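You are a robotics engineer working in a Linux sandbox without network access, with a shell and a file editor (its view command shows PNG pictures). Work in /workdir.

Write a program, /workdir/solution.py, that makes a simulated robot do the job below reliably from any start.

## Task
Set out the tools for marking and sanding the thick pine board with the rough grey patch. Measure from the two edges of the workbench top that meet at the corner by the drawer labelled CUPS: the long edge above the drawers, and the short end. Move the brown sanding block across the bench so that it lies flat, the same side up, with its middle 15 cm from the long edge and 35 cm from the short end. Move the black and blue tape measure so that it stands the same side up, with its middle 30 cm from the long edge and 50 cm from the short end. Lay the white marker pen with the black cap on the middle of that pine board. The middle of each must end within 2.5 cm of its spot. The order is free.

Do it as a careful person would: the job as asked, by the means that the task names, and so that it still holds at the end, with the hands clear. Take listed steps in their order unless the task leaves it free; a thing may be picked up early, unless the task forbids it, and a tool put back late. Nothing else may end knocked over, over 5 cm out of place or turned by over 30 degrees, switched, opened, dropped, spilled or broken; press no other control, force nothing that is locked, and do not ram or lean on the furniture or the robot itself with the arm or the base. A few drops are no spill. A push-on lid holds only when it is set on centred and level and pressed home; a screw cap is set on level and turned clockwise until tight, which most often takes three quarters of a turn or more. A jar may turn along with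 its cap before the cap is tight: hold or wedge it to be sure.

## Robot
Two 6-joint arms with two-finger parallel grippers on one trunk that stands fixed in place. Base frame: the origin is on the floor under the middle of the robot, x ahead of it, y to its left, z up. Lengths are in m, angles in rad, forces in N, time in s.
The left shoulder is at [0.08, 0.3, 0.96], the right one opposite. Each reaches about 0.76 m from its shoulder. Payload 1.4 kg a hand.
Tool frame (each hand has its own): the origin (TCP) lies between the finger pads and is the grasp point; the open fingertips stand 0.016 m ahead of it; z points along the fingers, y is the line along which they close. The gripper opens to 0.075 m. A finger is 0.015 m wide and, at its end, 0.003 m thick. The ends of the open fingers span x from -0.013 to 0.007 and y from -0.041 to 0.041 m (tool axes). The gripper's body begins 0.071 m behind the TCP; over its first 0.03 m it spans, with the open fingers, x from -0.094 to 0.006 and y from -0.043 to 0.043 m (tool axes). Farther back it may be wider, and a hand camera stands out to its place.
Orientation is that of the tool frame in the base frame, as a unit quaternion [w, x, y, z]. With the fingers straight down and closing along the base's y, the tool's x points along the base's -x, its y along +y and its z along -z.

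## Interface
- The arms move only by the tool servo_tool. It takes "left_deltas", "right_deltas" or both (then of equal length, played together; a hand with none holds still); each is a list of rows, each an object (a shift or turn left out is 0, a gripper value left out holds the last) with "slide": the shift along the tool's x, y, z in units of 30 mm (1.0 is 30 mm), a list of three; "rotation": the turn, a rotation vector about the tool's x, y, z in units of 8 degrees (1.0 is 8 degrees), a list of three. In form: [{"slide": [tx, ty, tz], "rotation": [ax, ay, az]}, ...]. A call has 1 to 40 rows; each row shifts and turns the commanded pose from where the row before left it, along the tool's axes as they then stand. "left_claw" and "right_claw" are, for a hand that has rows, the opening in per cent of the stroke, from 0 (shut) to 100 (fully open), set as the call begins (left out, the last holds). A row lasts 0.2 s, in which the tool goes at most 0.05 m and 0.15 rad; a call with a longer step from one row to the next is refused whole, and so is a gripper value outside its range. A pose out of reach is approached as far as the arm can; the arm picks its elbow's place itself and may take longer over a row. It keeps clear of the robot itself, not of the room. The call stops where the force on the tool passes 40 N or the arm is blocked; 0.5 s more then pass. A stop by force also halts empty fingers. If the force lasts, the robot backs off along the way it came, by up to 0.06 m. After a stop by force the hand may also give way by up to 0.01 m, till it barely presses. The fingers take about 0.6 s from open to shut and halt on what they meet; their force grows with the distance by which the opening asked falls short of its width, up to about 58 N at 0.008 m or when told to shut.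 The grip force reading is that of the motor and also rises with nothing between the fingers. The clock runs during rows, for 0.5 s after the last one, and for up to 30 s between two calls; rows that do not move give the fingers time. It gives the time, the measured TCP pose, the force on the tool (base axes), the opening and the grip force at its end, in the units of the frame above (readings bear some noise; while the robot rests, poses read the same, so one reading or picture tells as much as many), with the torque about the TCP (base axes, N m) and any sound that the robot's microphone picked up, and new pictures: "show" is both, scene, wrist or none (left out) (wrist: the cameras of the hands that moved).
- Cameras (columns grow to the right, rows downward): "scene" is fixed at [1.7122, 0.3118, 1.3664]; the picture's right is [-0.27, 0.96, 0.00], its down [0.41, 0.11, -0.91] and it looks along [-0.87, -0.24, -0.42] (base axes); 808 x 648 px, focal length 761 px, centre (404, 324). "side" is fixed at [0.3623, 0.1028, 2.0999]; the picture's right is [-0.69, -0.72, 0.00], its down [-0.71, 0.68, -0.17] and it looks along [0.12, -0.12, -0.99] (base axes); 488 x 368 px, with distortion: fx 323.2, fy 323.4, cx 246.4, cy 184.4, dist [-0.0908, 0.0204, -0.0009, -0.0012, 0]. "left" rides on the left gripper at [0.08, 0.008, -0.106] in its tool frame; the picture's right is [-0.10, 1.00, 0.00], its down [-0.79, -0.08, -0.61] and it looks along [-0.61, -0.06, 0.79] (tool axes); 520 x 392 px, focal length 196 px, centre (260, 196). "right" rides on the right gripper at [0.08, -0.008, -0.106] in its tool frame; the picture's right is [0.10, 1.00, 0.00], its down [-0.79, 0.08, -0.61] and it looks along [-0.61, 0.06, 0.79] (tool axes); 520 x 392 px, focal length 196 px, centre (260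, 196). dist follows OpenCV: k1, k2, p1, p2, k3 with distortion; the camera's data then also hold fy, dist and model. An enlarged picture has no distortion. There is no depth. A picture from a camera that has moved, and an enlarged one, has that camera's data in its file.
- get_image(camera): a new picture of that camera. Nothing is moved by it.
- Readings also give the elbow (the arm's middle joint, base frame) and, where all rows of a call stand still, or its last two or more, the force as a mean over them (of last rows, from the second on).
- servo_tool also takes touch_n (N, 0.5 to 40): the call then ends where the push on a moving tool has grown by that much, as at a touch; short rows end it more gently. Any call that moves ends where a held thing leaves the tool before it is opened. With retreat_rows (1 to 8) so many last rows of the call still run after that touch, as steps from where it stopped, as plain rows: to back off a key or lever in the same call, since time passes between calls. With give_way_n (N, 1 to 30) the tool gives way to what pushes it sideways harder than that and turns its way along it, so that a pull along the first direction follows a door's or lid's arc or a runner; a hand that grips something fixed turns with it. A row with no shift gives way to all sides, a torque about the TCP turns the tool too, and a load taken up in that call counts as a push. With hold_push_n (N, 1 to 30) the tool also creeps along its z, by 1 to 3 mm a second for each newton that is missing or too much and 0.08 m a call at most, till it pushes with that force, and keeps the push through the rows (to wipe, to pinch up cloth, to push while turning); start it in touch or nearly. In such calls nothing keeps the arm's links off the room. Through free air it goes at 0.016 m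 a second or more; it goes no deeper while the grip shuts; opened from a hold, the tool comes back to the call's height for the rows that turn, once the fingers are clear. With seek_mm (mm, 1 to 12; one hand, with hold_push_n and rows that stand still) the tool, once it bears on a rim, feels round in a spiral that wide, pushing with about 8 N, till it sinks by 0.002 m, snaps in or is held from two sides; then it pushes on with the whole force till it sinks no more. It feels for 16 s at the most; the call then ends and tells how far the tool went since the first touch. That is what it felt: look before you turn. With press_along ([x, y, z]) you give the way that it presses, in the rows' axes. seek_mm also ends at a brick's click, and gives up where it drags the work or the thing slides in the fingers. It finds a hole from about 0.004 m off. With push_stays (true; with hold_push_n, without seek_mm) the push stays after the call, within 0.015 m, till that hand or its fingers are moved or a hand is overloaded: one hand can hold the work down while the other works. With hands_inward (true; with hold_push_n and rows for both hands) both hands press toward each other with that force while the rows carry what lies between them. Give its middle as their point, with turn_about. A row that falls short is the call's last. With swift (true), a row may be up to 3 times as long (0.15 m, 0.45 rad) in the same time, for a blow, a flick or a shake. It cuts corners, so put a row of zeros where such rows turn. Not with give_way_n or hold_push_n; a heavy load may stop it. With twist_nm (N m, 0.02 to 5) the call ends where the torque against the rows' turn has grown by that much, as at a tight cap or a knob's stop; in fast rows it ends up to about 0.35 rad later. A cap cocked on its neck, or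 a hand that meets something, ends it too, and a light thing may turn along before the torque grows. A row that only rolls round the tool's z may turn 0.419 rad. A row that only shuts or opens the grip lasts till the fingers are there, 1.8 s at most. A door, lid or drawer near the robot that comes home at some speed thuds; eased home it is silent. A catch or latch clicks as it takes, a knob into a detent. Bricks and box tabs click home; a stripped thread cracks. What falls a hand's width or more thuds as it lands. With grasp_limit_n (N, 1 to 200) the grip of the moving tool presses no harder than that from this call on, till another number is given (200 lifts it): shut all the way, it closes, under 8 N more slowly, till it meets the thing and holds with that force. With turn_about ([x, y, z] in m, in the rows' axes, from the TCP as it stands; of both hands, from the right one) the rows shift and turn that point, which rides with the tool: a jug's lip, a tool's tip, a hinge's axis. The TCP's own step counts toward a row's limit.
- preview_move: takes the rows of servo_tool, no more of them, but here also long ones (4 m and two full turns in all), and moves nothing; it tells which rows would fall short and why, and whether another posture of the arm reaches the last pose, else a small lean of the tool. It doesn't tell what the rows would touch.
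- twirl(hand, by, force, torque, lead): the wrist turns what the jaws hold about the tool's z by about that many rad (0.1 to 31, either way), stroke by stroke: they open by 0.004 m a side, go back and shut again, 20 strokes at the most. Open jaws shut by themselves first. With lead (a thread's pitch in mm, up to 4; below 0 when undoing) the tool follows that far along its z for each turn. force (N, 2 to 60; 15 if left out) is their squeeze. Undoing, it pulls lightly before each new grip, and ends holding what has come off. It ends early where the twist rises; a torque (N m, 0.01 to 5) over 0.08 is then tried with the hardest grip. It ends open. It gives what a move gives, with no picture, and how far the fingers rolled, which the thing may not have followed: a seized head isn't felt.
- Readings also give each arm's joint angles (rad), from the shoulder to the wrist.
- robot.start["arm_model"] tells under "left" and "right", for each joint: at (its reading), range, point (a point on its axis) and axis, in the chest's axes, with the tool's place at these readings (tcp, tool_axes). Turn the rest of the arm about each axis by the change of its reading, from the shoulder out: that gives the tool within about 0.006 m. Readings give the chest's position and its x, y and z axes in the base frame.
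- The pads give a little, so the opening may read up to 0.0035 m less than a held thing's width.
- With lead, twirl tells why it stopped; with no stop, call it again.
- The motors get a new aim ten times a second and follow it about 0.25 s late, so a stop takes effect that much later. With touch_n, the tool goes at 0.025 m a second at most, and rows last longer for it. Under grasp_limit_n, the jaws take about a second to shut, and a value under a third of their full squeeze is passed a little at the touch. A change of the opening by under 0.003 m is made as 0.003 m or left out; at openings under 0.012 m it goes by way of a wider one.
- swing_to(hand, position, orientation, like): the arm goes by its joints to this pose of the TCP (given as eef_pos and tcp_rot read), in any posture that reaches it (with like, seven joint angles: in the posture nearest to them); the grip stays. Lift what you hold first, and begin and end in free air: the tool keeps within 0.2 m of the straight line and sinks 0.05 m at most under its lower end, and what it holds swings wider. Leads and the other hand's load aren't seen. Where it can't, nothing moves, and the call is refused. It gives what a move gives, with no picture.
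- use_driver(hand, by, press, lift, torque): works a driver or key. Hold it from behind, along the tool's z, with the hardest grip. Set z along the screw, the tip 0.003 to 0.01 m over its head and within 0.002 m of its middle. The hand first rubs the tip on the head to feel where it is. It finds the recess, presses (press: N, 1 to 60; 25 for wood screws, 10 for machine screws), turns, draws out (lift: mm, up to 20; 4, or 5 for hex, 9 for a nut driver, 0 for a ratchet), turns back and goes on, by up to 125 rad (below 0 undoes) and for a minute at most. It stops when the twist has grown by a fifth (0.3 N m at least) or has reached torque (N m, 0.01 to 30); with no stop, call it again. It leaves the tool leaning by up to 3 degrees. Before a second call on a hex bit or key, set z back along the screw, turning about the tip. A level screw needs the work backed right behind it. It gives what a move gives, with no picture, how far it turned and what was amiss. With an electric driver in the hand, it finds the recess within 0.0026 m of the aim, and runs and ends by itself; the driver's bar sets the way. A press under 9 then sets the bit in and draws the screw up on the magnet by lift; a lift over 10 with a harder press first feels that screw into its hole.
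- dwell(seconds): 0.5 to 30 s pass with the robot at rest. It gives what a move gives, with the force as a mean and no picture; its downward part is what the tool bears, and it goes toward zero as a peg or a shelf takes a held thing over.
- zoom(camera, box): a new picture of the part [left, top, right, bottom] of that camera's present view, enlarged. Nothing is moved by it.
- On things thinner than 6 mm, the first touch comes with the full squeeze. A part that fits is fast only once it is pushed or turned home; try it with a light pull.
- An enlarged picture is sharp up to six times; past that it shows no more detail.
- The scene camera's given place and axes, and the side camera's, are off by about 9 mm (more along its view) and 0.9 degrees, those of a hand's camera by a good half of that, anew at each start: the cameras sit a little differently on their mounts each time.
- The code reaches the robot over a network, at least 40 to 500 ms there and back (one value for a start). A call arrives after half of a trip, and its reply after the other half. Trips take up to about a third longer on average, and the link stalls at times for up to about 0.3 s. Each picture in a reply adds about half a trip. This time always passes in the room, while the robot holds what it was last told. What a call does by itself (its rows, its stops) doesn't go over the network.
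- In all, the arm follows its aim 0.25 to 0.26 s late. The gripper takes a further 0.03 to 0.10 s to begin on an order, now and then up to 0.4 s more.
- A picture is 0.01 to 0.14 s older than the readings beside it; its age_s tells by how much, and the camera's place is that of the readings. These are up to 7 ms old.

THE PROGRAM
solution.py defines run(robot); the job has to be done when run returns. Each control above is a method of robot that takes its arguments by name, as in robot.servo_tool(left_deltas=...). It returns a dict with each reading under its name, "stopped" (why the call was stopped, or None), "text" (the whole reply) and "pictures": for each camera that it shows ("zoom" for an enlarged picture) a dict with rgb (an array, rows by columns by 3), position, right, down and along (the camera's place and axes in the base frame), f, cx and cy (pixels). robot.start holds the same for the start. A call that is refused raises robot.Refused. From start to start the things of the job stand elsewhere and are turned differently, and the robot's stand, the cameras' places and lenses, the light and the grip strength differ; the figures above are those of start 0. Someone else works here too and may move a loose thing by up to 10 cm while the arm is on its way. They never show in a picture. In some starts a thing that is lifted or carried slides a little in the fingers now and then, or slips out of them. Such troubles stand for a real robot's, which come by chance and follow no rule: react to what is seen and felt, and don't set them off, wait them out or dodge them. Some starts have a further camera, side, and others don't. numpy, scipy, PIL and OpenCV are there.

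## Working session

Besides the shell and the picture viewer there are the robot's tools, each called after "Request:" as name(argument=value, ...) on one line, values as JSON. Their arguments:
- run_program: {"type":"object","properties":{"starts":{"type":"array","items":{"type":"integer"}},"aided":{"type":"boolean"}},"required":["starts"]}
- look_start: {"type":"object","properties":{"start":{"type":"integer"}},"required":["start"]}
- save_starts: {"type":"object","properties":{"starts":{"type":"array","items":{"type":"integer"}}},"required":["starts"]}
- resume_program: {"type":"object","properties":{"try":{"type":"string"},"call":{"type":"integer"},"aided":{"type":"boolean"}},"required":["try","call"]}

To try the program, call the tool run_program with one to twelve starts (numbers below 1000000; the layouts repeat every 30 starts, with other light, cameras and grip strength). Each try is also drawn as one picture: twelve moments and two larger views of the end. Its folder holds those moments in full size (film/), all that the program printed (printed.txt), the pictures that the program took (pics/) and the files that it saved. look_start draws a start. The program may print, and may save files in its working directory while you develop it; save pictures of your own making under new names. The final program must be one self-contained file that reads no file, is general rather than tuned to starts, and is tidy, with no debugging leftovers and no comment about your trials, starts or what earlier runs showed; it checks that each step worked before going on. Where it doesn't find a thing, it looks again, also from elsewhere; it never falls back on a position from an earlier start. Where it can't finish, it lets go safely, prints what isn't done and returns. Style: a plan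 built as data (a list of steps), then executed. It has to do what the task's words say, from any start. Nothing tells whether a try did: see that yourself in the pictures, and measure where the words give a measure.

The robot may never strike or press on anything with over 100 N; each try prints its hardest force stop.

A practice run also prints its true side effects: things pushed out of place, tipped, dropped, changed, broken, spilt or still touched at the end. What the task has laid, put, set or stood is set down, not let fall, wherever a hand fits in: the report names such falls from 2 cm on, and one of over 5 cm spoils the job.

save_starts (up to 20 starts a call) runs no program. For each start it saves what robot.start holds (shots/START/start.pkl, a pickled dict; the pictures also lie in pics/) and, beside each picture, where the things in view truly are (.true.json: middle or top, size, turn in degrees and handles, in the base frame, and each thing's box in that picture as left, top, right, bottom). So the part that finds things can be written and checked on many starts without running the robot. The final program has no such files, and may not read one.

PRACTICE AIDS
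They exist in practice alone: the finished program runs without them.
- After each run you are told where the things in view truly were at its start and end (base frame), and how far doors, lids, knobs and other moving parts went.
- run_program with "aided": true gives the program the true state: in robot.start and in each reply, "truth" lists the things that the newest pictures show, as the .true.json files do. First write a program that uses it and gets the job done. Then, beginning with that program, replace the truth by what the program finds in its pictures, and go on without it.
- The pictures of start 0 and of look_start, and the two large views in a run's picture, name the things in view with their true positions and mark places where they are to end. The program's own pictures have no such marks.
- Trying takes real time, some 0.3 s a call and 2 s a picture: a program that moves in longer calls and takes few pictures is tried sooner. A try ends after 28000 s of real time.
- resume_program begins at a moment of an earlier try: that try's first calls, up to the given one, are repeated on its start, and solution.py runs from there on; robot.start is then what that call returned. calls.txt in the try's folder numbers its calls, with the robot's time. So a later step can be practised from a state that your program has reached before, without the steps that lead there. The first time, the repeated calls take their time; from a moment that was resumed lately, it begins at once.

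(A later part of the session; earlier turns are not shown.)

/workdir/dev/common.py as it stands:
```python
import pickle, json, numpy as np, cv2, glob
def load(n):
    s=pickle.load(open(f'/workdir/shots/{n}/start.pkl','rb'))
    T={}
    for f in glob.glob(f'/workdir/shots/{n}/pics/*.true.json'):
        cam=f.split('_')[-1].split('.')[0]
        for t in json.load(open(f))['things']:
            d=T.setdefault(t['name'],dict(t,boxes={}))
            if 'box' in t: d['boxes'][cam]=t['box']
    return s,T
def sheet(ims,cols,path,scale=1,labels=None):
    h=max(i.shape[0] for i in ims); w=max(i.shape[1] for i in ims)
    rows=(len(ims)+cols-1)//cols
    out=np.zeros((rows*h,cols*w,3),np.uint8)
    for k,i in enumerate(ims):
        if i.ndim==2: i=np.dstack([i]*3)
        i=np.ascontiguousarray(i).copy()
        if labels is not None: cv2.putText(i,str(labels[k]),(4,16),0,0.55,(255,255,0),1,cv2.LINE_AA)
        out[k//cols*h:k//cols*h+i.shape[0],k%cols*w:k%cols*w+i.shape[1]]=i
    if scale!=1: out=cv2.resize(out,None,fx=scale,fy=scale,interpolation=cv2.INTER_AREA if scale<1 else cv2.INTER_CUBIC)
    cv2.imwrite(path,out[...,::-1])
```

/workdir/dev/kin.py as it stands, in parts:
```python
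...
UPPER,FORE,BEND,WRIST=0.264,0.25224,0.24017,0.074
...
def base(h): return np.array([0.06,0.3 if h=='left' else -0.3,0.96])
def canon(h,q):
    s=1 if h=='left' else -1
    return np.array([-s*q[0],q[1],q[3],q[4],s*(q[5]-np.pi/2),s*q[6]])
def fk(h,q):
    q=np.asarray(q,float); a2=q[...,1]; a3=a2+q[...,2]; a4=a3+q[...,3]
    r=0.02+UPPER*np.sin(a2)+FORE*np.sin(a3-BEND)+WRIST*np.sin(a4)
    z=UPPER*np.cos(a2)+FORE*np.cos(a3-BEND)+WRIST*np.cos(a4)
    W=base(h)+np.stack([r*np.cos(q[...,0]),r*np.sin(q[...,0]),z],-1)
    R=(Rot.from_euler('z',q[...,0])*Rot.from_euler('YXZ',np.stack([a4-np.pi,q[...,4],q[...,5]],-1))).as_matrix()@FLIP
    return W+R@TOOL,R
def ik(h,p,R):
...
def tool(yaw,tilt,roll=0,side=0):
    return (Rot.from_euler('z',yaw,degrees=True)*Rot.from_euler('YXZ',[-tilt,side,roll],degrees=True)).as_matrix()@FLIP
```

View /workdir/view/a.png

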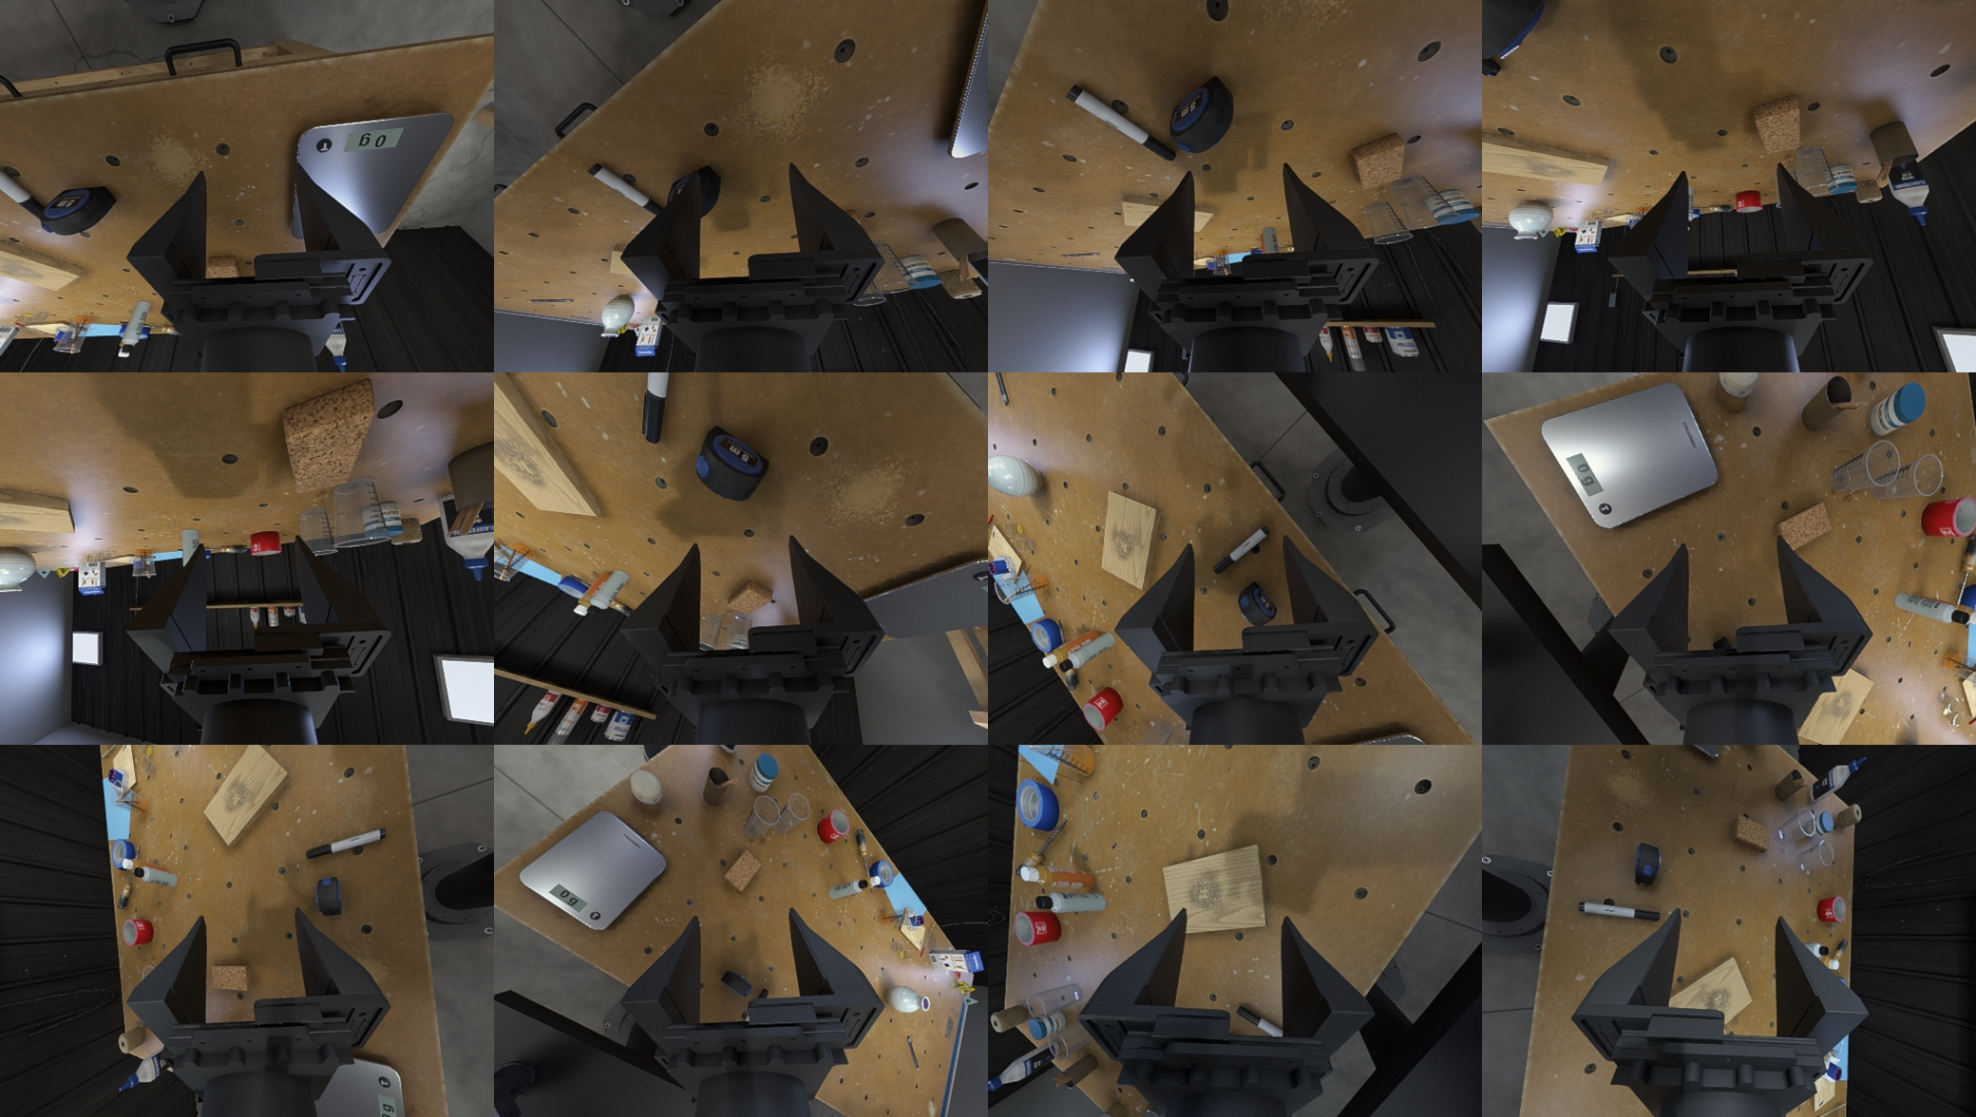

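View /workdir/view/b.png

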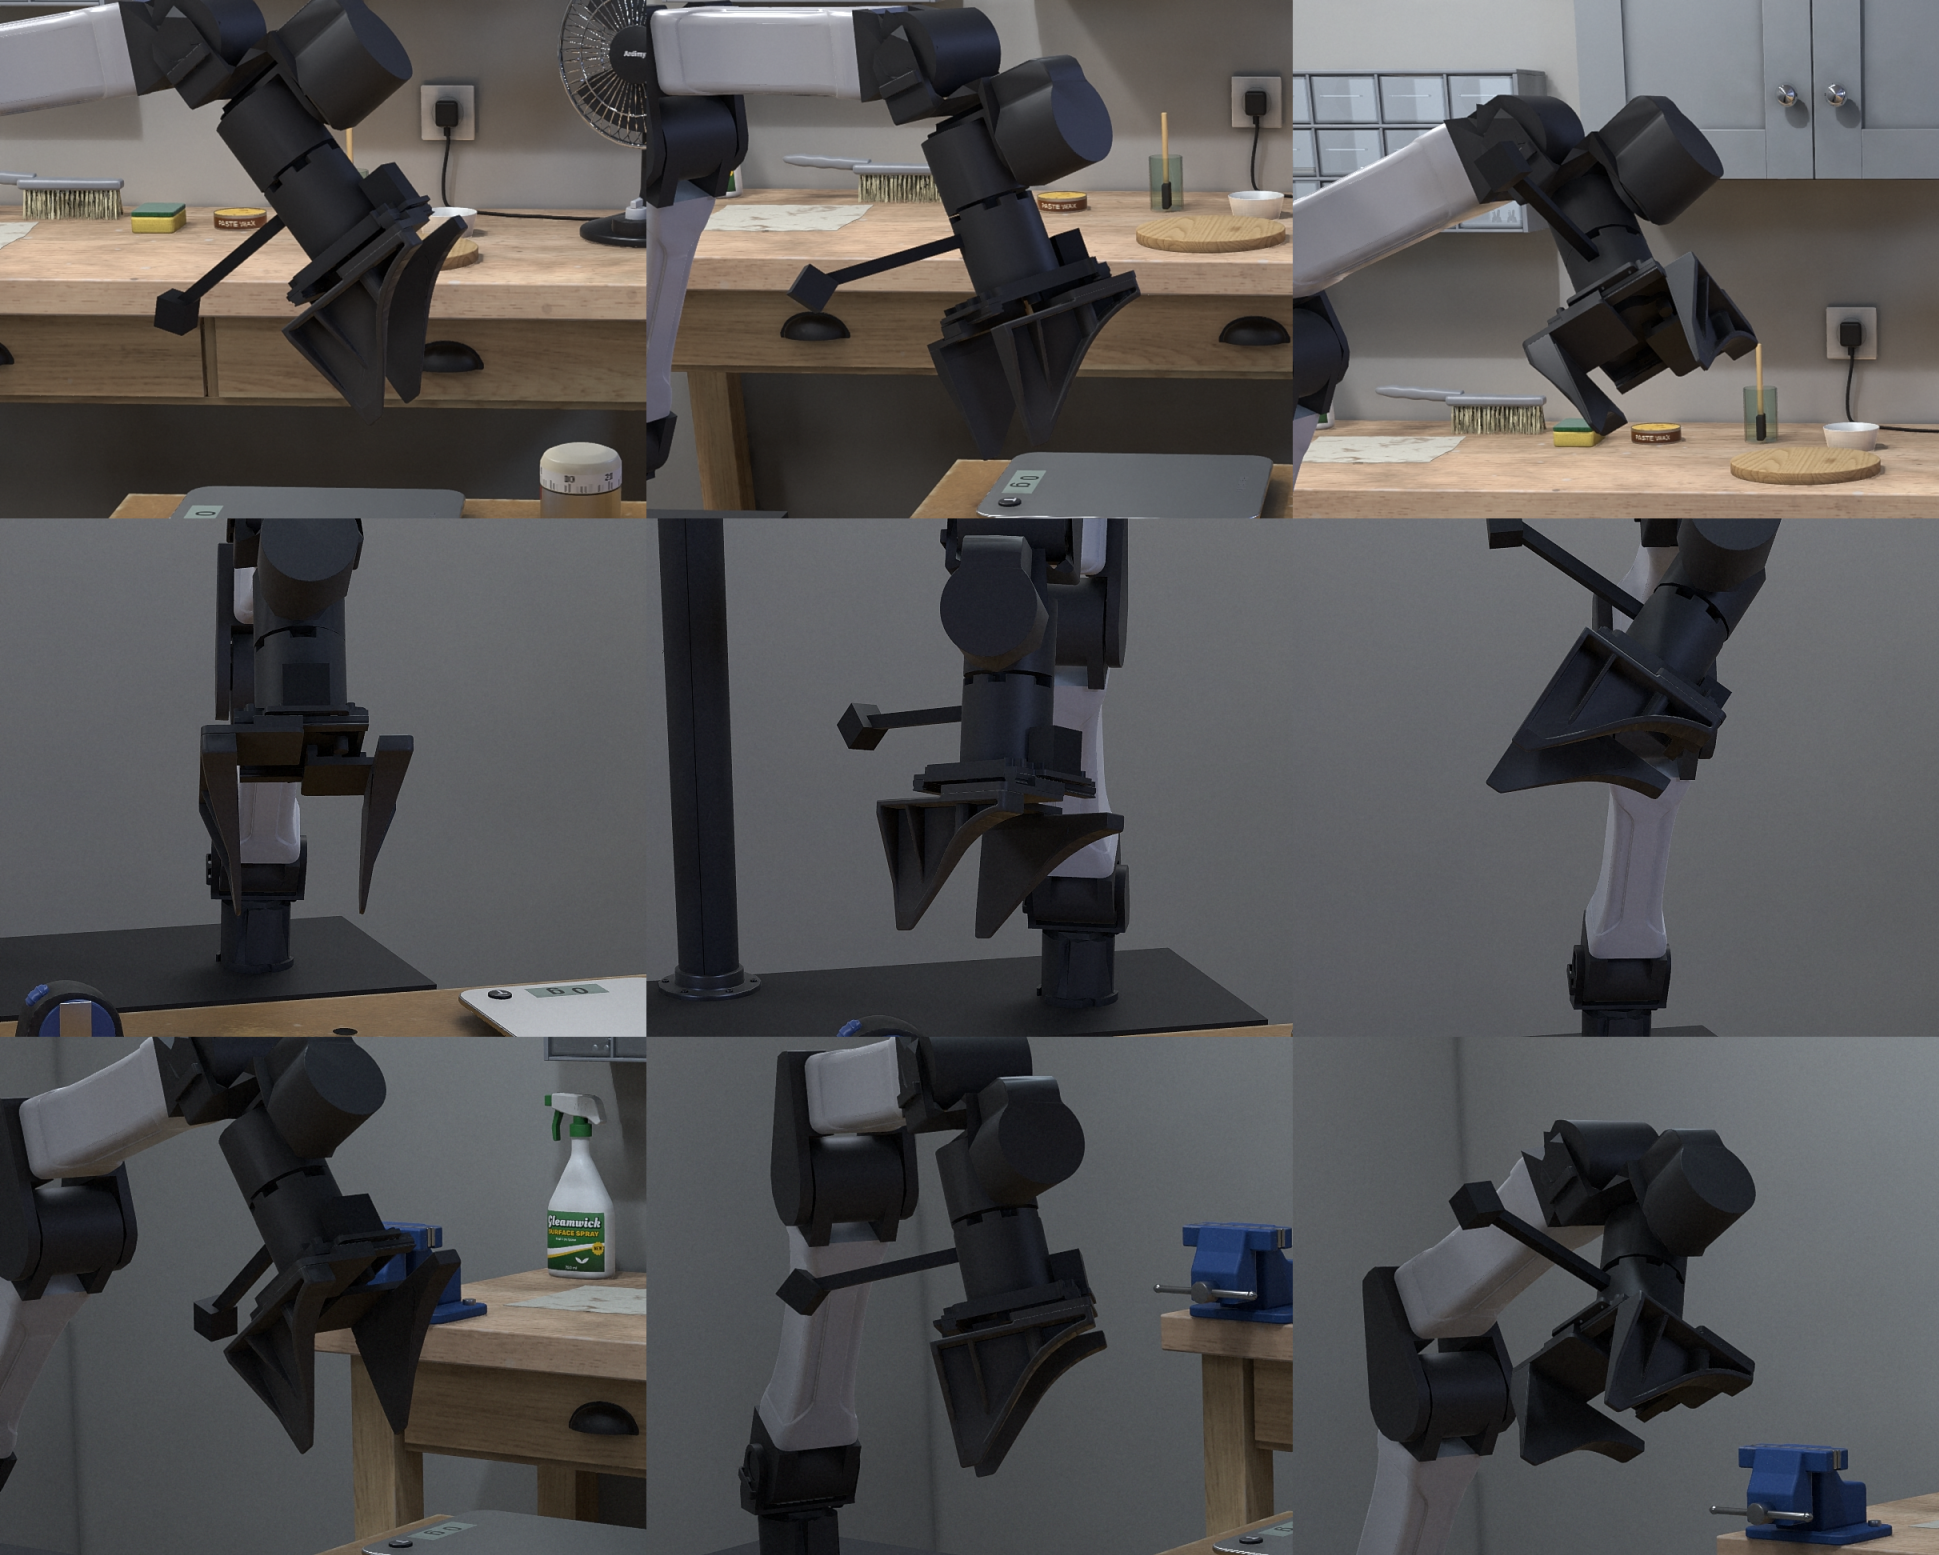

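```bash
cd /workdir/dev; cat > vis.py <<'E'
import numpy as np, cv2
from scipy.spatial.transform import Rotation as Rot
from scipy.optimize import least_squares
TOP=0.9; PITCH=0.1524
class Cam:
    def __init__(s,p):
        s.rgb=p['rgb']; s.p=np.array(p['position'],float); s.R=Rot.from_matrix(np.array([p['right'],p['down'],p['along']]).T).as_matrix()
        s.f=p['f']; s.c=np.array([p['cx'],p['cy']])-0.5
        if 'dist' in p:
            K=np.array([[p['f'],0,s.c[0]],[0,p['fy'],s.c[1]],[0,0,1]]); K2=K.copy(); K2[1,1]=p['f']
            s.rgb=cv2.undistort(s.rgb,K,np.array(p['dist']),None,K2)
    def project(s,P,pose=None):
        p,R=pose or (s.p,s.R)
        X=(P-p)@R; return X[...,:2]/np.maximum(X[...,2:],1e-3)*s.f+s.c
    def rays(s,uv): return np.concatenate([(uv-s.c)/s.f,np.ones(uv.shape[:-1]+(1,))],-1)
    def onplane(s,uv,z=TOP,pose=None):
        p,R=pose or (s.p,s.R)
        d=s.rays(uv)@R.T; return p+d*((z-p[2])/np.minimum(d[...,2:],-1e-3))
def holes(cam,dbg=None):
    img=cv2.GaussianBlur(cam.rgb,(0,0),0.7).astype(np.float32); red=img[...,0]
    out=[]
    dist=max(cam.p[2]-TOP,0.05); k=int(np.clip(cam.f*0.02/dist*2.0,7,61))|1
    bg=cv2.morphologyEx(red,cv2.MORPH_CLOSE,cv2.getStructuringElement(cv2.MORPH_RECT,(k,k)))
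    ratio=(red+4)/(bg+4)
    n,lab,st,cen=cv2.connectedComponentsWithStats((ratio<0.62).astype(np.uint8))
    H,W=red.shape
    for i in range(1,n):
        x,y,w,h,a=st[i]
        if a<5 or x<2 or y<2 or x+w>W-2 or y+h>H-2 or max(w,h)>k*1.2: continue
        x0,y0=max(x-4,0),max(y-4,0); m=(lab[y0:y+h+4,x0:x+w+4]==i).astype(np.uint8)
        hull=cv2.convexHull(cv2.findNonZero(m)); full=cv2.fillConvexPoly(np.zeros_like(m),hull,1)
        if a<0.6*full.sum(): continue
        ring=(cv2.dilate(full,np.ones((7,7)))>0)&~(cv2.dilate(full,np.ones((3,3)))>0)
        rp=img[y0:y+h+4,x0:x+w+4][ring]
        if np.percentile(rp[:,0],10)<0.7*np.median(rp[:,0]) or np.median(rp[:,0]-rp[:,2])<0.08*np.median(rp[:,0]): continue
        yy,xx=np.nonzero(full); uv=np.stack([xx+x0,yy+y0],-1).astype(float)
        P=cam.onplane(uv)[:,:2]; c=uv.mean(0); d=cam.rays(c)@cam.R.T
        if d[2]/np.linalg.norm(d)>-0.17: continue
        ax=4*np.sqrt(np.maximum(np.linalg.eigvalsh(np.cov(P.T)),0))
        if 0.009<ax[0]<0.03 and 0.012<ax[1]<0.045 and ax[1]<2.5*ax[0]: out.append(c)
    return np.array(out).reshape(-1,2)
def register(cam,uv,origin,sig_r,sig_p,piv=None):
    def pose(x): return cam.p+x[3:],Rot.from_rotvec(x[:3]).as_matrix()@cam.R
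    rng=np.random.default_rng(0); X=np.hstack([rng.normal(0,sig_r,(3000,3)),rng.normal(0,sig_p,(3000,3))])
    d=np.einsum('nij,kj->nki',Rot.from_rotvec(X[:,:3]).as_matrix()@cam.R,cam.rays(uv)); p=(cam.p+X[:,3:])[:,None]
    t=(TOP-p[...,2:])/np.minimum(d[...,2:],-1e-3); P=(p+d*t)[...,:2]-origin
    e=np.linalg.norm(P-np.round(P/PITCH)*PITCH,axis=-1)
    sc=np.exp(-0.5*(e/0.015)**2).sum(1)
    best=None
    for i in np.argsort(-sc)[:6]:
        x=X[i]
        for tol in (0.035,0.02,0.012):
            P=cam.onplane(uv,pose=pose(x))[:,:2]-origin; G=np.round(P/PITCH)*PITCH; ok=np.linalg.norm(P-G,axis=1)<tol
            G=np.c_[G+origin,np.full(len(G),TOP)][ok]
            r=least_squares(lambda x:np.r_[(cam.project(G,pose(x))-uv[ok]).ravel()/0.5,x[:3]/sig_r,x[3:]/sig_p],x,loss='soft_l1',f_scale=2,x_scale=0.01); x=r.x
        res=np.linalg.norm(cam.project(G,pose(x))-uv[ok],axis=1); s=np.sum(res<1.5)*4-r.cost*0.3
        if best is None or s>best[0]: best=(s,x,G,uv[ok],res)
    return pose(best[1]),best
E
cat > t2.py <<'E'
from common import *
from vis import *
np.set_printoptions(precision=1,suppress=True,linewidth=170)
# lattice offset and pitch from the side camera (averaged over starts)
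A=[]
for n in range(40):
    s,T=load(n); e=T['workbench end']['top']; c=np.array([e[0]-0.49,e[1]+0.21]); cam=Cam(s.get('pictures',s)['side'])
    uv=holes(cam); P=cam.onplane(uv)[:,:2]-c-[0.087,-0.143]; G=np.round(P/PITCH); ok=np.linalg.norm(P-G*PITCH,axis=1)<0.04
    M=cv2.estimateAffinePartial2D(G[ok],P[ok],ransacReprojThreshold=0.01)[0]
    A.append([ok.sum(),len(ok),np.hypot(M[0,0],M[0,1])*1000,*((M@[2,-3,1]-np.array([2,-3])*PITCH)*1000)])
A=np.array(A); print(A.mean(0),A.std(0),np.median(A[:,2]).round(3), A[:,2].mean().round(3))
E
python3 t2.py
cat > t3.py <<'E'
from common import *
from vis import *
from kin import *
from mot import pose
import mot; mot.np=np; mot.Rot=Rot
np.set_printoptions(precision=1,suppress=True,linewidth=170)
D=[]
for n in (16,7,11):
    s,T=load(n); e=T['workbench end']['top']; c=np.array([e[0]-0.49,e[1]+0.21])
    L=pickle.load(open(f'../runs/005_start{n}/log.pkl','rb'))
    for t,r in L:
        if t[0] in ('left','right') and t[1]=='look':
            h=t[0]; cam=Cam(r['pictures'][h]); uv=holes(cam)
            if len(uv)<3: print(n,h,'few',len(uv)); continue
            (p,R),b=register(cam,uv,c+[0.087,-0.143],np.radians(3),0.01)
            tp,tR=pose(r,h); dR=R@cam.R.T; tp2=p+dR@(tp-cam.p)
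            print(n,h[0],len(uv),len(b[2]),'res %.2f'%np.sqrt(np.mean(b[4]**2)),'rot base',np.degrees(b[1][:3]),'rot tool',np.degrees(tR.T@b[1][:3]),'dcam',(p-cam.p)*1000,'dtcp',(tp2-tp)*1000,'tool',tR.T@(tp2-tp)*1000)
            D.append((n,h,canon(h,r[h+'_joint angles']),tp,tR,cam.p,cam.R,b[2],b[3]))
pickle.dump(D,open('D.pkl','wb'))
E
python3 t3.py | head -44
```

```text
16 l 5 2 res 0.04 rot base [-1.5 -1.7  5.3] rot tool [ 1.1 -1.7 -5.4] dcam [ 4.9 -5.6  0.6] dtcp [8.4 0.  3.5] tool [-8.7  0.  -2.9]
16 l 4 4 res 0.18 rot base [-3.7 -3.1  5. ] rot tool [ 1.1 -4.4 -5.3] dcam [ -9.5 -10.   -5.5] dtcp [-0.6 -7.7  2.5] tool [-3.2 -7.2 -1.9]
16 l 8 7 res 0.37 rot base [-4.4 -2.1  4.5] rot tool [ 0.9 -4.  -5.2] dcam [-8.9 -9.9 -2.6] dtcp [-1.6 -7.1  5.7] tool [-4.1 -7.  -4.5]
16 l 5 5 res 0.28 rot base [-4.5 -2.6  3.6] rot tool [ 1.  -3.7 -5. ] dcam [-5.4 -7.6  0.6] dtcp [-1.3 -2.9  9.2] tool [-4.8 -3.2 -7.9]
16 l 3 3 res 0.27 rot base [-4.6 -1.1  3.2] rot tool [ 0.2 -2.2 -5.3] dcam [-5.9 -9.5  9.3] dtcp [-3.6 -2.6 14.9] tool [ -9.6  -3.4 -11.7]
16 l 11 9 res 1.16 rot base [-3.3 -1.6  4.5] rot tool [ 2.8 -0.8 -5. ] dcam [ 0.  -4.5 -3.1] dtcp [ 0.3 -1.5 -1.8] tool [ 0.9 -0.9  2. ]
16 l 7 7 res 0.17 rot base [-2.7 -0.6  4.3] rot tool [ 4.1  0.3 -3. ] dcam [-1.1 -2.8  7.3] dtcp [ 1.5 -4.5  8.7] tool [ 5.9 -6.5 -4.7]
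16 l 12 5 res 0.16 rot base [-4.9 -4.8  4. ] rot tool [-3.  -1.5 -7.2] dcam [-20.2   9.3   1.7] dtcp [-7.6  1.2  7.6] tool [ 3.5 -4.5 -9.2]
16 l 7 6 res 0.30 rot base [-3.1 -1.2  3.2] rot tool [ 3.7  1.2 -2.5] dcam [-4.1  6.  12.4] dtcp [-1.2  3.9 14.4] tool [  5.4  -5.7 -12.8]
16 l 6 5 res 0.38 rot base [-6.1 -3.4  2.8] rot tool [-3.1  0.2 -6.8] dcam [-15.6  11.3   2.4] dtcp [-6.6  1.6 10.2] tool [  4.7   0.3 -11.3]
16 l 4 3 res 0.07 rot base [-1.9 -4.2  4.9] rot tool [ 1.4 -4.2 -5.1] dcam [-3.  -6.6 -6. ] dtcp [ 4.4 -1.6  1.1] tool [-4.5 -1.6 -0.6]
16 r 6 6 res 0.38 rot base [ 2.1 -1.2  1. ] rot tool [-2.2 -1.2 -0.8] dcam [-0.1  2.7 -2.2] dtcp [1.8 7.7 0.1] tool [-1.8  7.7  0.1]
16 r 5 5 res 0.32 rot base [ 1.7 -0.5  0.9] rot tool [-1.5 -1.1 -0.7] dcam [-1.9  5.7 -2.8] dtcp [-1.9  9.7 -0.6] tool [-2.2  9.6  1.1]
16 r 6 6 res 0.21 rot base [ 1.3 -0.2  1.3] rot tool [-1.4 -0.8 -0.8] dcam [-0.2  4.7 -1.7] dtcp [-1.5  8.3  0.2] tool [-2.7  7.9  0.9]
16 r 9 8 res 0.67 rot base [ 1.  -0.8  1.7] rot tool [-1.7 -1.1 -1. ] dcam [ 0.8  4.4 -1.7] dtcp [0.1 8.7 0.8] tool [-2.3  8.4  0.7]
16 r 6 6 res 0.76 rot base [ 0.5 -0.6  2.1] rot tool [-1.8 -0.7 -1.1] dcam [2.5 2.8 0.2] dtcp [1.  7.3 1.8] tool [-3.2  6.9  1. ]
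16 r 11 9 res 0.24 rot base [ 1.4 -1.   1.2] rot tool [-1.9  0.3 -0.8] dcam [1.1 3.  0.8] dtcp [3.  7.1 2. ] tool [1.4 7.8 0.1]
16 r 6 5 res 0.11 rot base [ 1.3 -1.6  0.5] rot tool [-1.6  0.3 -1.4] dcam [-0.7  4.  -0.2] dtcp [2.5 7.1 1.6] tool [3.5 6.3 2.6]
16 r 13 12 res 0.63 rot base [0.7 0.3 0.8] rot tool [ 0.2 -1.  -0.5] dcam [-2.2  3.1 -3. ] dtcp [-3.4  5.1 -2.7] tool [-6.1  2.4 -1.1]
16 r 8 7 res 0.28 rot base [ 0.8 -1.9  0.8] rot tool [-1.3  1.1 -1.5] dcam [-0.4  1.   3.6] dtcp [3.1 3.6 6.2] tool [ 5.2  5.7 -0.7]
16 r 10 10 res 0.65 rot base [-0.3  0.4  0.7] rot tool [-0.  -0.4 -0.7] dcam [ 0.9  6.3 -1.7] dtcp [-0.4  6.2 -2.2] tool [-6.  -2.7  0.3]
16 r 7 7 res 0.37 rot base [ 2.  -1.4  1.2] rot tool [-2.1 -1.4 -1. ] dcam [-0.7  2.8 -2.9] dtcp [ 1.4  8.  -0.3] tool [-1.5  8.   0.4]
7 l 9 5 res 0.11 rot base [ 0.2  1.8 -0.6] rot tool [-0.1  1.8  0.6] dcam [-1.7  1.2  9.6] dtcp [-4.9  0.7  6.9] tool [ 4.3  0.6 -7.3]
7 l 11 11 res 0.21 rot base [ 1.4  1.5 -0.3] rot tool [-0.6  1.9  0.4] dcam [-1.7  7.4  8.9] dtcp [-4.4  9.2  5.6] tool [ 6.7  6.5 -6.9]
7 l 12 12 res 0.60 rot base [ 1.8  1.5 -0.2] rot tool [-0.7  2.2  0.5] dcam [-2.9  9.   5.5] dtcp [-4.9 10.9  1.1] tool [ 8.5  7.  -4.7]
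7 l 8 8 res 0.44 rot base [ 1.3  2.1 -0.4] rot tool [-0.3  2.3  0.8] dcam [-6.1  3.2  2.1] dtcp [-8.   3.3 -3.1] tool [ 8.8  1.1 -2.4]
7 l 7 7 res 0.48 rot base [ 1.2  2.2 -0.4] rot tool [-0.1  2.5  0.7] dcam [-9.2  3.4 -4. ] dtcp [-10.    2.9  -9.8] tool [14.2  0.2 -1.4]
7 l 13 10 res 0.59 rot base [ 1.9  1.1 -0.1] rot tool [-2.1 -0.1  0.5] dcam [-2.1  1.   1.8] dtcp [-3.7  3.7  0.8] tool [ 0.7  4.6 -2.4]
7 l 17 16 res 0.66 rot base [2.6 0.7 0.1] rot tool [-2.  -1.7 -0.6] dcam [4.3 0.2 2.9] dtcp [2.9 5.8 1.6] tool [-4.6  0.3 -4.8]
7 l 20 18 res 0.56 rot base [ 1.2  2.3 -0.3] rot tool [2.  0.2 1.6] dcam [5.9 2.2 7.4] dtcp [0.7 4.7 5.7] tool [ 6.9  1.  -2.7]
7 l 16 12 res 0.36 rot base [1.6 1.5 0.3] rot tool [-1.5 -1.5 -0.6] dcam [ 2.4 -3.2  3.2] dtcp [-0.5  0.3  1.2] tool [ 0.6 -0.1 -1.2]
7 l 9 8 res 0.27 rot base [1.8 1.9 0.1] rot tool [ 2.1 -0.2  1.6] dcam [4.1 5.  4.3] dtcp [0.2 8.9 1.6] tool [ 7.6 -4.9  0.3]
7 l 7 5 res 0.19 rot base [ 0.3  1.9 -0.7] rot tool [-0.2  1.9  0.7] dcam [-1.6  1.4 10.4] dtcp [-4.9  0.9  7.5] tool [ 4.2  0.9 -7.9]
7 r 11 9 res 0.45 rot base [ 1.5 -1.4 -2.1] rot tool [-1.3 -1.4  2.3] dcam [-2.   3.5 -1.9] dtcp [0.7 2.8 0.4] tool [-0.7  2.8 -0.3]
7 r 8 8 res 0.55 rot base [ 1.5 -0.7 -2.2] rot tool [-0.7 -1.3  2.3] dcam [-3.9  4.7 -2.1] dtcp [-1.   3.9  0.2] tool [-0.8  3.9 -0.1]
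7 r 7 7 res 0.81 rot base [ 1.8 -0.4 -1.5] rot tool [-0.7 -1.2  1.9] dcam [-2.8  1.2 -2.2] dtcp [-0.6  0.7  0.5] tool [-0.   0.9 -0.5]
7 r 11 9 res 0.47 rot base [ 1.9 -0.6 -1.1] rot tool [-0.7 -1.1  1.9] dcam [-1.6  4.7 -0.7] dtcp [-0.4  3.7  1.9] tool [-1.6  3.6 -1.2]
7 r 8 8 res 0.63 rot base [ 1.9 -0.  -0.4] rot tool [-0.9 -0.5  1.6] dcam [-0.1  3.5  2.1] dtcp [0.1 2.9 3.5] tool [-3.2  2.7 -1.6]
7 r 10 10 res 0.34 rot base [ 1.8 -0.2 -1.6] rot tool [-1.2  0.3  2.1] dcam [1.1 3.5 2.4] dtcp [0.6 3.2 1.9] tool [ 1.1  3.4 -1.1]
7 r 10 8 res 0.35 rot base [ 0.9  0.7 -1.4] rot tool [-0.8  0.6  1.5] dcam [0.  3.6 3.3] dtcp [-1.1  4.2  2.9] tool [ 4.6  2.4 -0. ]
7 r 17 14 res 0.80 rot base [ 2.4 -1.9 -1.2] rot tool [ 1.4 -1.1  2.7] dcam [-5.3 -0.9 -3. ] dtcp [-0.6  3.6 -0.7] tool [-3.6 -0.4 -1. ]
7 r 11 10 res 0.37 rot base [ 1.8  0.4 -0.4] rot tool [-0.5  1.4  1.2] dcam [-0.6 -0.7  6.4] dtcp [-1.4  2.4  6.3] tool [ 5.8  1.9 -3.2]
7 r 10 10 res 0.58 rot base [ 2.5 -1.6 -0.3] rot tool [ 1.9 -0.2  2.3] dcam [-6.3  0.  -4.1] dtcp [-2.8  4.7 -1. ] tool [-5.1 -1.  -2.1]
7 r 10 9 res 0.43 rot base [ 1.5 -1.4 -1.8] rot tool [-1.3 -1.4  1.9] dcam [-1.9  3.8 -2.3] dtcp [0.7 3.5 0.1] tool [-0.8  3.5 -0.1]Traceback (most recent call last):
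  File "/workdir/dev/t2.py", line 10, in <module>
    A.append([ok.sum(),len(ok),np.hypot(M[0,0],M[0,1])*1000,*((M@[2,-3,1]-np.array([2,-3])*PITCH)*1000)])
                                        ~^^^^^
TypeError: 'NoneType' object is not subscriptable
Exception ignored on flushing sys.stdout:
BrokenPipeError: [Errno 32] Broken pipe
```

```bash
cd /workdir/dev; cat > t4.py <<'E'
from common import *
from vis import *
from kin import *
np.set_printoptions(precision=1,suppress=True,linewidth=190)
D=pickle.load(open('D.pkl','rb'))
def torques(q):
    a2=q[1]; a3=a2+q[2]; a4=a3+q[3]
    t4=np.sin(a4)*np.cos(q[4]); t3=np.sin(a3-BEND)+0.4*t4; t2=np.sin(a2)+0.7*t3; t5=np.sin(q[4])*-np.cos(a4)
    return np.array([0,t2,t3,t4,-t5,0])
def model(x,h,d,use):
    q=ik(h,d[3],d[4])[0]
    dq=x[:6]+(x[18:24]*torques(q) if 'c' in use else 0)
    p,R=fk(h,q+dq)
    mp=d[4].T@(d[5]-d[3]); mR=d[4].T@d[6]
    B=Rot.from_rotvec(x[12:15]*('b' in use)).as_matrix()
    p=base(h)+B@(p-base(h))+x[15:18]; R=B@R
    return p+R@(mp+x[6:9]),R@Rot.from_rotvec(x[9:12]).as_matrix()@mR,p
sig=np.r_[[0.06]*6,[0.006]*3,[0.012]*3,[0.01]*3,[0.005]*3,[0.02]*6]
for n in (16,7,11):
  for h in ('left','right'):
    ds=[d for d in D if d[0]==n and d[1]==h]
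    for use in ('','bc'):
        def res(x):
            o=[]
            for d in ds:
                p,R,_=model(x,h,d,use); X=(d[7]-p)@R; o.append((X[:,:2]/X[:,2:]*196+[259.5,195.5]-d[8]).ravel())
            return o
        r=least_squares(lambda x:np.r_[np.concatenate(res(x))/0.7,x/sig],np.zeros(24),loss='soft_l1',x_scale=0.01); x=r.x
        print(n,h,use,'rms',np.array([np.sqrt(np.mean(o**2)) for o in res(x)]))
        print('    dq',np.degrees(x[:6]),'mount',x[6:9]*1000,np.degrees(x[9:12]),'base',np.degrees(x[12:15]),x[15:18]*1000,'comp',np.degrees(x[18:]))
E
python3 t4.py
cat > t5.py <<'E'
from common import *
from kin import *
for n in range(30):
    s,T=load(n); t=np.array(T['tape measure']['centre']); t[2]=0.95
    o=[]
    for h in ('left','right'):
        best=None
        for a in range(0,70,5):
            ok=[]
            for yaw in (90-a,-90+a,90+a,-90-a):
                for tilt in range(-30,61,5):
                    q,m,sl=ik(h,t,tool(yaw,tilt))
                    if m>0.03 and sl>0.008: ok.append((yaw,tilt))
            if ok: best=(a,ok[0],ok[-1]); break
        o.append(best)
    if o[0] is None or o[0][0]>0 or n<4: print(n,t[:2],o)
E
python3 t5.py
```

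```text
16 left  rms [1.4 0.6 0.4 0.6 0.7 6.3 0.8 0.7 1.  0.8 0.7]
    dq [ 0.5 -0.2  0.4 -4.3 -1.   4.6] mount [ 1.4  1.3 -7.7] [ 0.3 -0.1 -0.1] base [ 0. -0. -0.] [-11.9   0.7  -5.6] comp [0. 0. 0. 0. 0. 0.]
16 left bc rms [1.1 0.8 0.3 0.5 0.7 5.7 0.5 0.4 0.6 0.7 0.7]
    dq [ 0.8 -0.1 -4.8 -2.9 -1.3  4.6] mount [-1.5  0.5  3.4] [ 0.1  0.4 -0.1] base [ 0.1 -0.6  0. ] [-12.    0.3  -4.8] comp [ 0.  -0.4  4.1  1.   1.7  0. ]
16 right  rms [0.6 0.5 0.8 0.6 0.6 0.9 0.7 0.7 0.6 0.8 0.7]
    dq [-0.2 -0.5  0.7 -0.9  1.1  0.9] mount [ 1.4  2.4 -2.3] [-0.7 -0.2 -0.1] base [-0.  0.  0.] [ 2.4  3.3 -2. ] comp [0. 0. 0. 0. 0. 0.]
16 right bc rms [0.4 0.5 0.6 0.5 0.6 0.5 0.4 0.5 0.4 0.8 0.6]
    dq [-0.2 -0.6 -0.1 -0.6  1.3  0.9] mount [-0.5  2.3  0.3] [-0.8 -0.1 -0.1] base [ 0. -1. -0.] [ 1.3  2.7 -3.7] comp [-0.   0.6  0.6 -0.   0.2  0. ]
7 left  rms [0.7 0.4 0.9 1.  1.3 1.7 0.8 0.6 1.  1.  0.7]
    dq [-0.6 -0.7  0.8  2.5  0.9  0.1] mount [  9.9  -1.2 -14.7] [ 0.2 -0.5  0. ] base [0. 0. 0.] [19.8  1.1 -9.1] comp [0. 0. 0. 0. 0. 0.]
7 left bc rms [0.3 0.4 0.7 0.8 1.1 0.8 0.6 0.5 0.4 0.7 0.5]
    dq [-0.5 -1.6 -0.3  2.   0.7 -0. ] mount [  7.3  -0.5 -10. ] [ 0.3 -0.5  0. ] base [-0.1 -1.  -0. ] [20.4  0.5 -8.6] comp [-0.   0.5  2.3  0.7 -0.   0. ]
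7 right  rms [0.9 0.9 1.3 0.5 0.9 1.  0.8 0.9 0.9 0.8 0.9]
    dq [-0.1 -0.9  1.1 -1.3  1.3 -1.8] mount [ 2.9 -0.5 -4.7] [ 0.3 -0.1  0.1] base [0. 0. 0.] [ 3.7  0.9 -4.4] comp [0. 0. 0. 0. 0. 0.]
7 right bc rms [0.6 0.6 1.1 0.5 0.6 0.7 0.5 0.7 0.5 0.6 0.7]
    dq [-0.3 -1.1  1.1 -1.6  1.7 -1.8] mount [ 0.4 -0.6 -1.1] [0.3 0.1 0.1] base [-0.2 -1.3 -0. ] [ 2.2  0.6 -3.5] comp [-0.   0.6  0.5  0.4  0.4  0. ]
11 left  rms [0.7 0.4 0.5 0.5 0.7 0.5 0.5 0.7 1.1 0.6]
    dq [-0.8 -0.9  0.9  0.4  2.4  1.6] mount [-0.7 -0.7 -1.5] [-0.1 -0.3 -0.1] base [-0.  0.  0.] [10.5  0.6 -4.7] comp [0. 0. 0. 0. 0. 0.]
11 left bc rms [0.4 0.3 0.4 0.4 0.4 0.4 0.4 0.6 0.7 0.2]
    dq [-0.8 -1.4  0.4  0.4  2.5  1.6] mount [-3.1 -0.4  2.7] [-0.  0. -0.] base [-0.3 -0.6 -0. ] [ 9.4  0.1 -3.3] comp [0.  0.6 0.7 0.5 0.7 0. ]
11 right  rms [1.2 0.8 1.1 0.6 1.1 1.4 0.8 0.8 0.9 0.8 1.1]
    dq [-0.5 -0.6  0.7  2.9  2.2  0.2] mount [  8.1   1.2 -15. ] [ 0.2 -0.1 -0. ] base [-0.  0.  0.] [17.8  1.8 -8.6] comp [0. 0. 0. 0. 0. 0.]
11 right bc rms [0.8 0.4 0.7 0.5 0.8 0.6 0.5 0.7 0.7 0.7 0.8]
    dq [-0.7 -0.6  0.8  2.1  2.7  0.3] mount [  6.    1.1 -11.5] [ 0.2 -0.1 -0. ] base [-0.1 -1.5 -0. ] [17.2  1.4 -7.1] comp [-0.   0.5  1.1  0.7 -0.   0. ]
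0 [0.474 0.034] [(0, (90, -30), (-90, 60)), (0, (90, 35), (90, 60))]
1 [0.462 0.133] [(0, (90, -30), (-90, 60)), (0, (90, 50), (90, 60))]
2 [0.535 0.034] [(0, (90, -30), (-90, 60)), (0, (90, 55), (90, 60))]
3 [ 0.472 -0.1  ] [(0, (-90, 45), (-90, 60)), (0, (90, 10), (-90, 0))]
11 [0.596 0.086] [(10, (-80, 60), (-80, 60)), (25, (65, 60), (65, 60))]
20 [ 0.582 -0.014] [(10, (-80, 60), (-80, 60)), (5, (85, 60), (85, 60))]
22 [0.609 0.152] [(15, (-75, 55), (-75, 60)), None]
```

```bash
cd /workdir/dev; cat > t2.py <<'E'
from common import *
from vis import *
np.set_printoptions(precision=2,suppress=True,linewidth=170)
from scipy.ndimage import map_coordinates
A=[];B=[]
for n in range(40):
    s,T=load(n); e=T['workbench end']['top']; c=np.array([e[0]-0.49,e[1]+0.21]); cam=Cam(s.get('pictures',s)['side'])
    uv=holes(cam); P=cam.onplane(uv)[:,:2]-c-[0.087,-0.143]; G=np.round(P/PITCH); ok=np.linalg.norm(P-G*PITCH,axis=1)<0.04
    if ok.sum()<10: print(n,ok.sum()); continue
    M=cv2.estimateAffinePartial2D(G[ok].astype(np.float32)*100,P[ok].astype(np.float32)*1000,ransacReprojThreshold=6)[0]/[10,10,1000]
    A.append([ok.sum(),len(ok),np.hypot(M[0,0],M[0,1])*1000,*((M@[2,-3,1]-np.array([2,-3])*PITCH)*1000)])
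A=np.array(A); print(A.mean(0),A.std(0)/np.sqrt(len(A)))
# edges relative to lattice in wrist views
ims=[]
for n in (16,7,11):
    s,T=load(n); e=T['workbench end']['top']; c=np.array([e[0]-0.49,e[1]+0.21])
    L=pickle.load(open(f'../runs/005_start{n}/log.pkl','rb'))
    R=[r for t,r in L if t[0]=='left' and t[1]=='look']
    cam=Cam(R[9]['pictures']['left']); pose,b=register(cam,holes(cam),c+[0.087,-0.143],0.05,0.01)
    u,v=np.meshgrid(np.arange(0.05,-0.6,-0.001),np.arange(0.45,-0.05,-0.001))
    uv=cam.project(np.stack([c[0]+v,c[1]+u,u*0+0.9],-1),pose).astype(np.float32)
    im=cv2.remap(cam.rgb,uv[...,0],uv[...,1],cv2.INTER_CUBIC); im[450,::4]=255; im[::4,50]=255; ims.append(im)
    for h in('left','right'):
        st=np.array([r['pictures'][h]['rgb'] for t,r in L if t[0]==h and t[1]=='look']).astype(int)
        B.append(cv2.resize(np.clip((st[...,0]-st[...,2]).max(0)*3,0,255).astype(np.uint8)[150:392,100:425],None,fx=2,fy=2,interpolation=cv2.INTER_CUBIC))
sheet(ims+B[:3],3,'../view/a.png',0.8)
E
python3 t2.py
```

```text
0 9
1 5
2 6
3 6
4 2
5 6
7 1
11 4
12 1
13 0
14 2
15 5
19 0
21 1
22 3
23 8
24 3
25 2
28 3
29 2
30 2
31 3
32 9
35 5
36 1
37 7
38 2
[ 20.31  23.23 152.48  -3.69   2.75] [1.1  0.95 0.24 1.81 1.43]
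```

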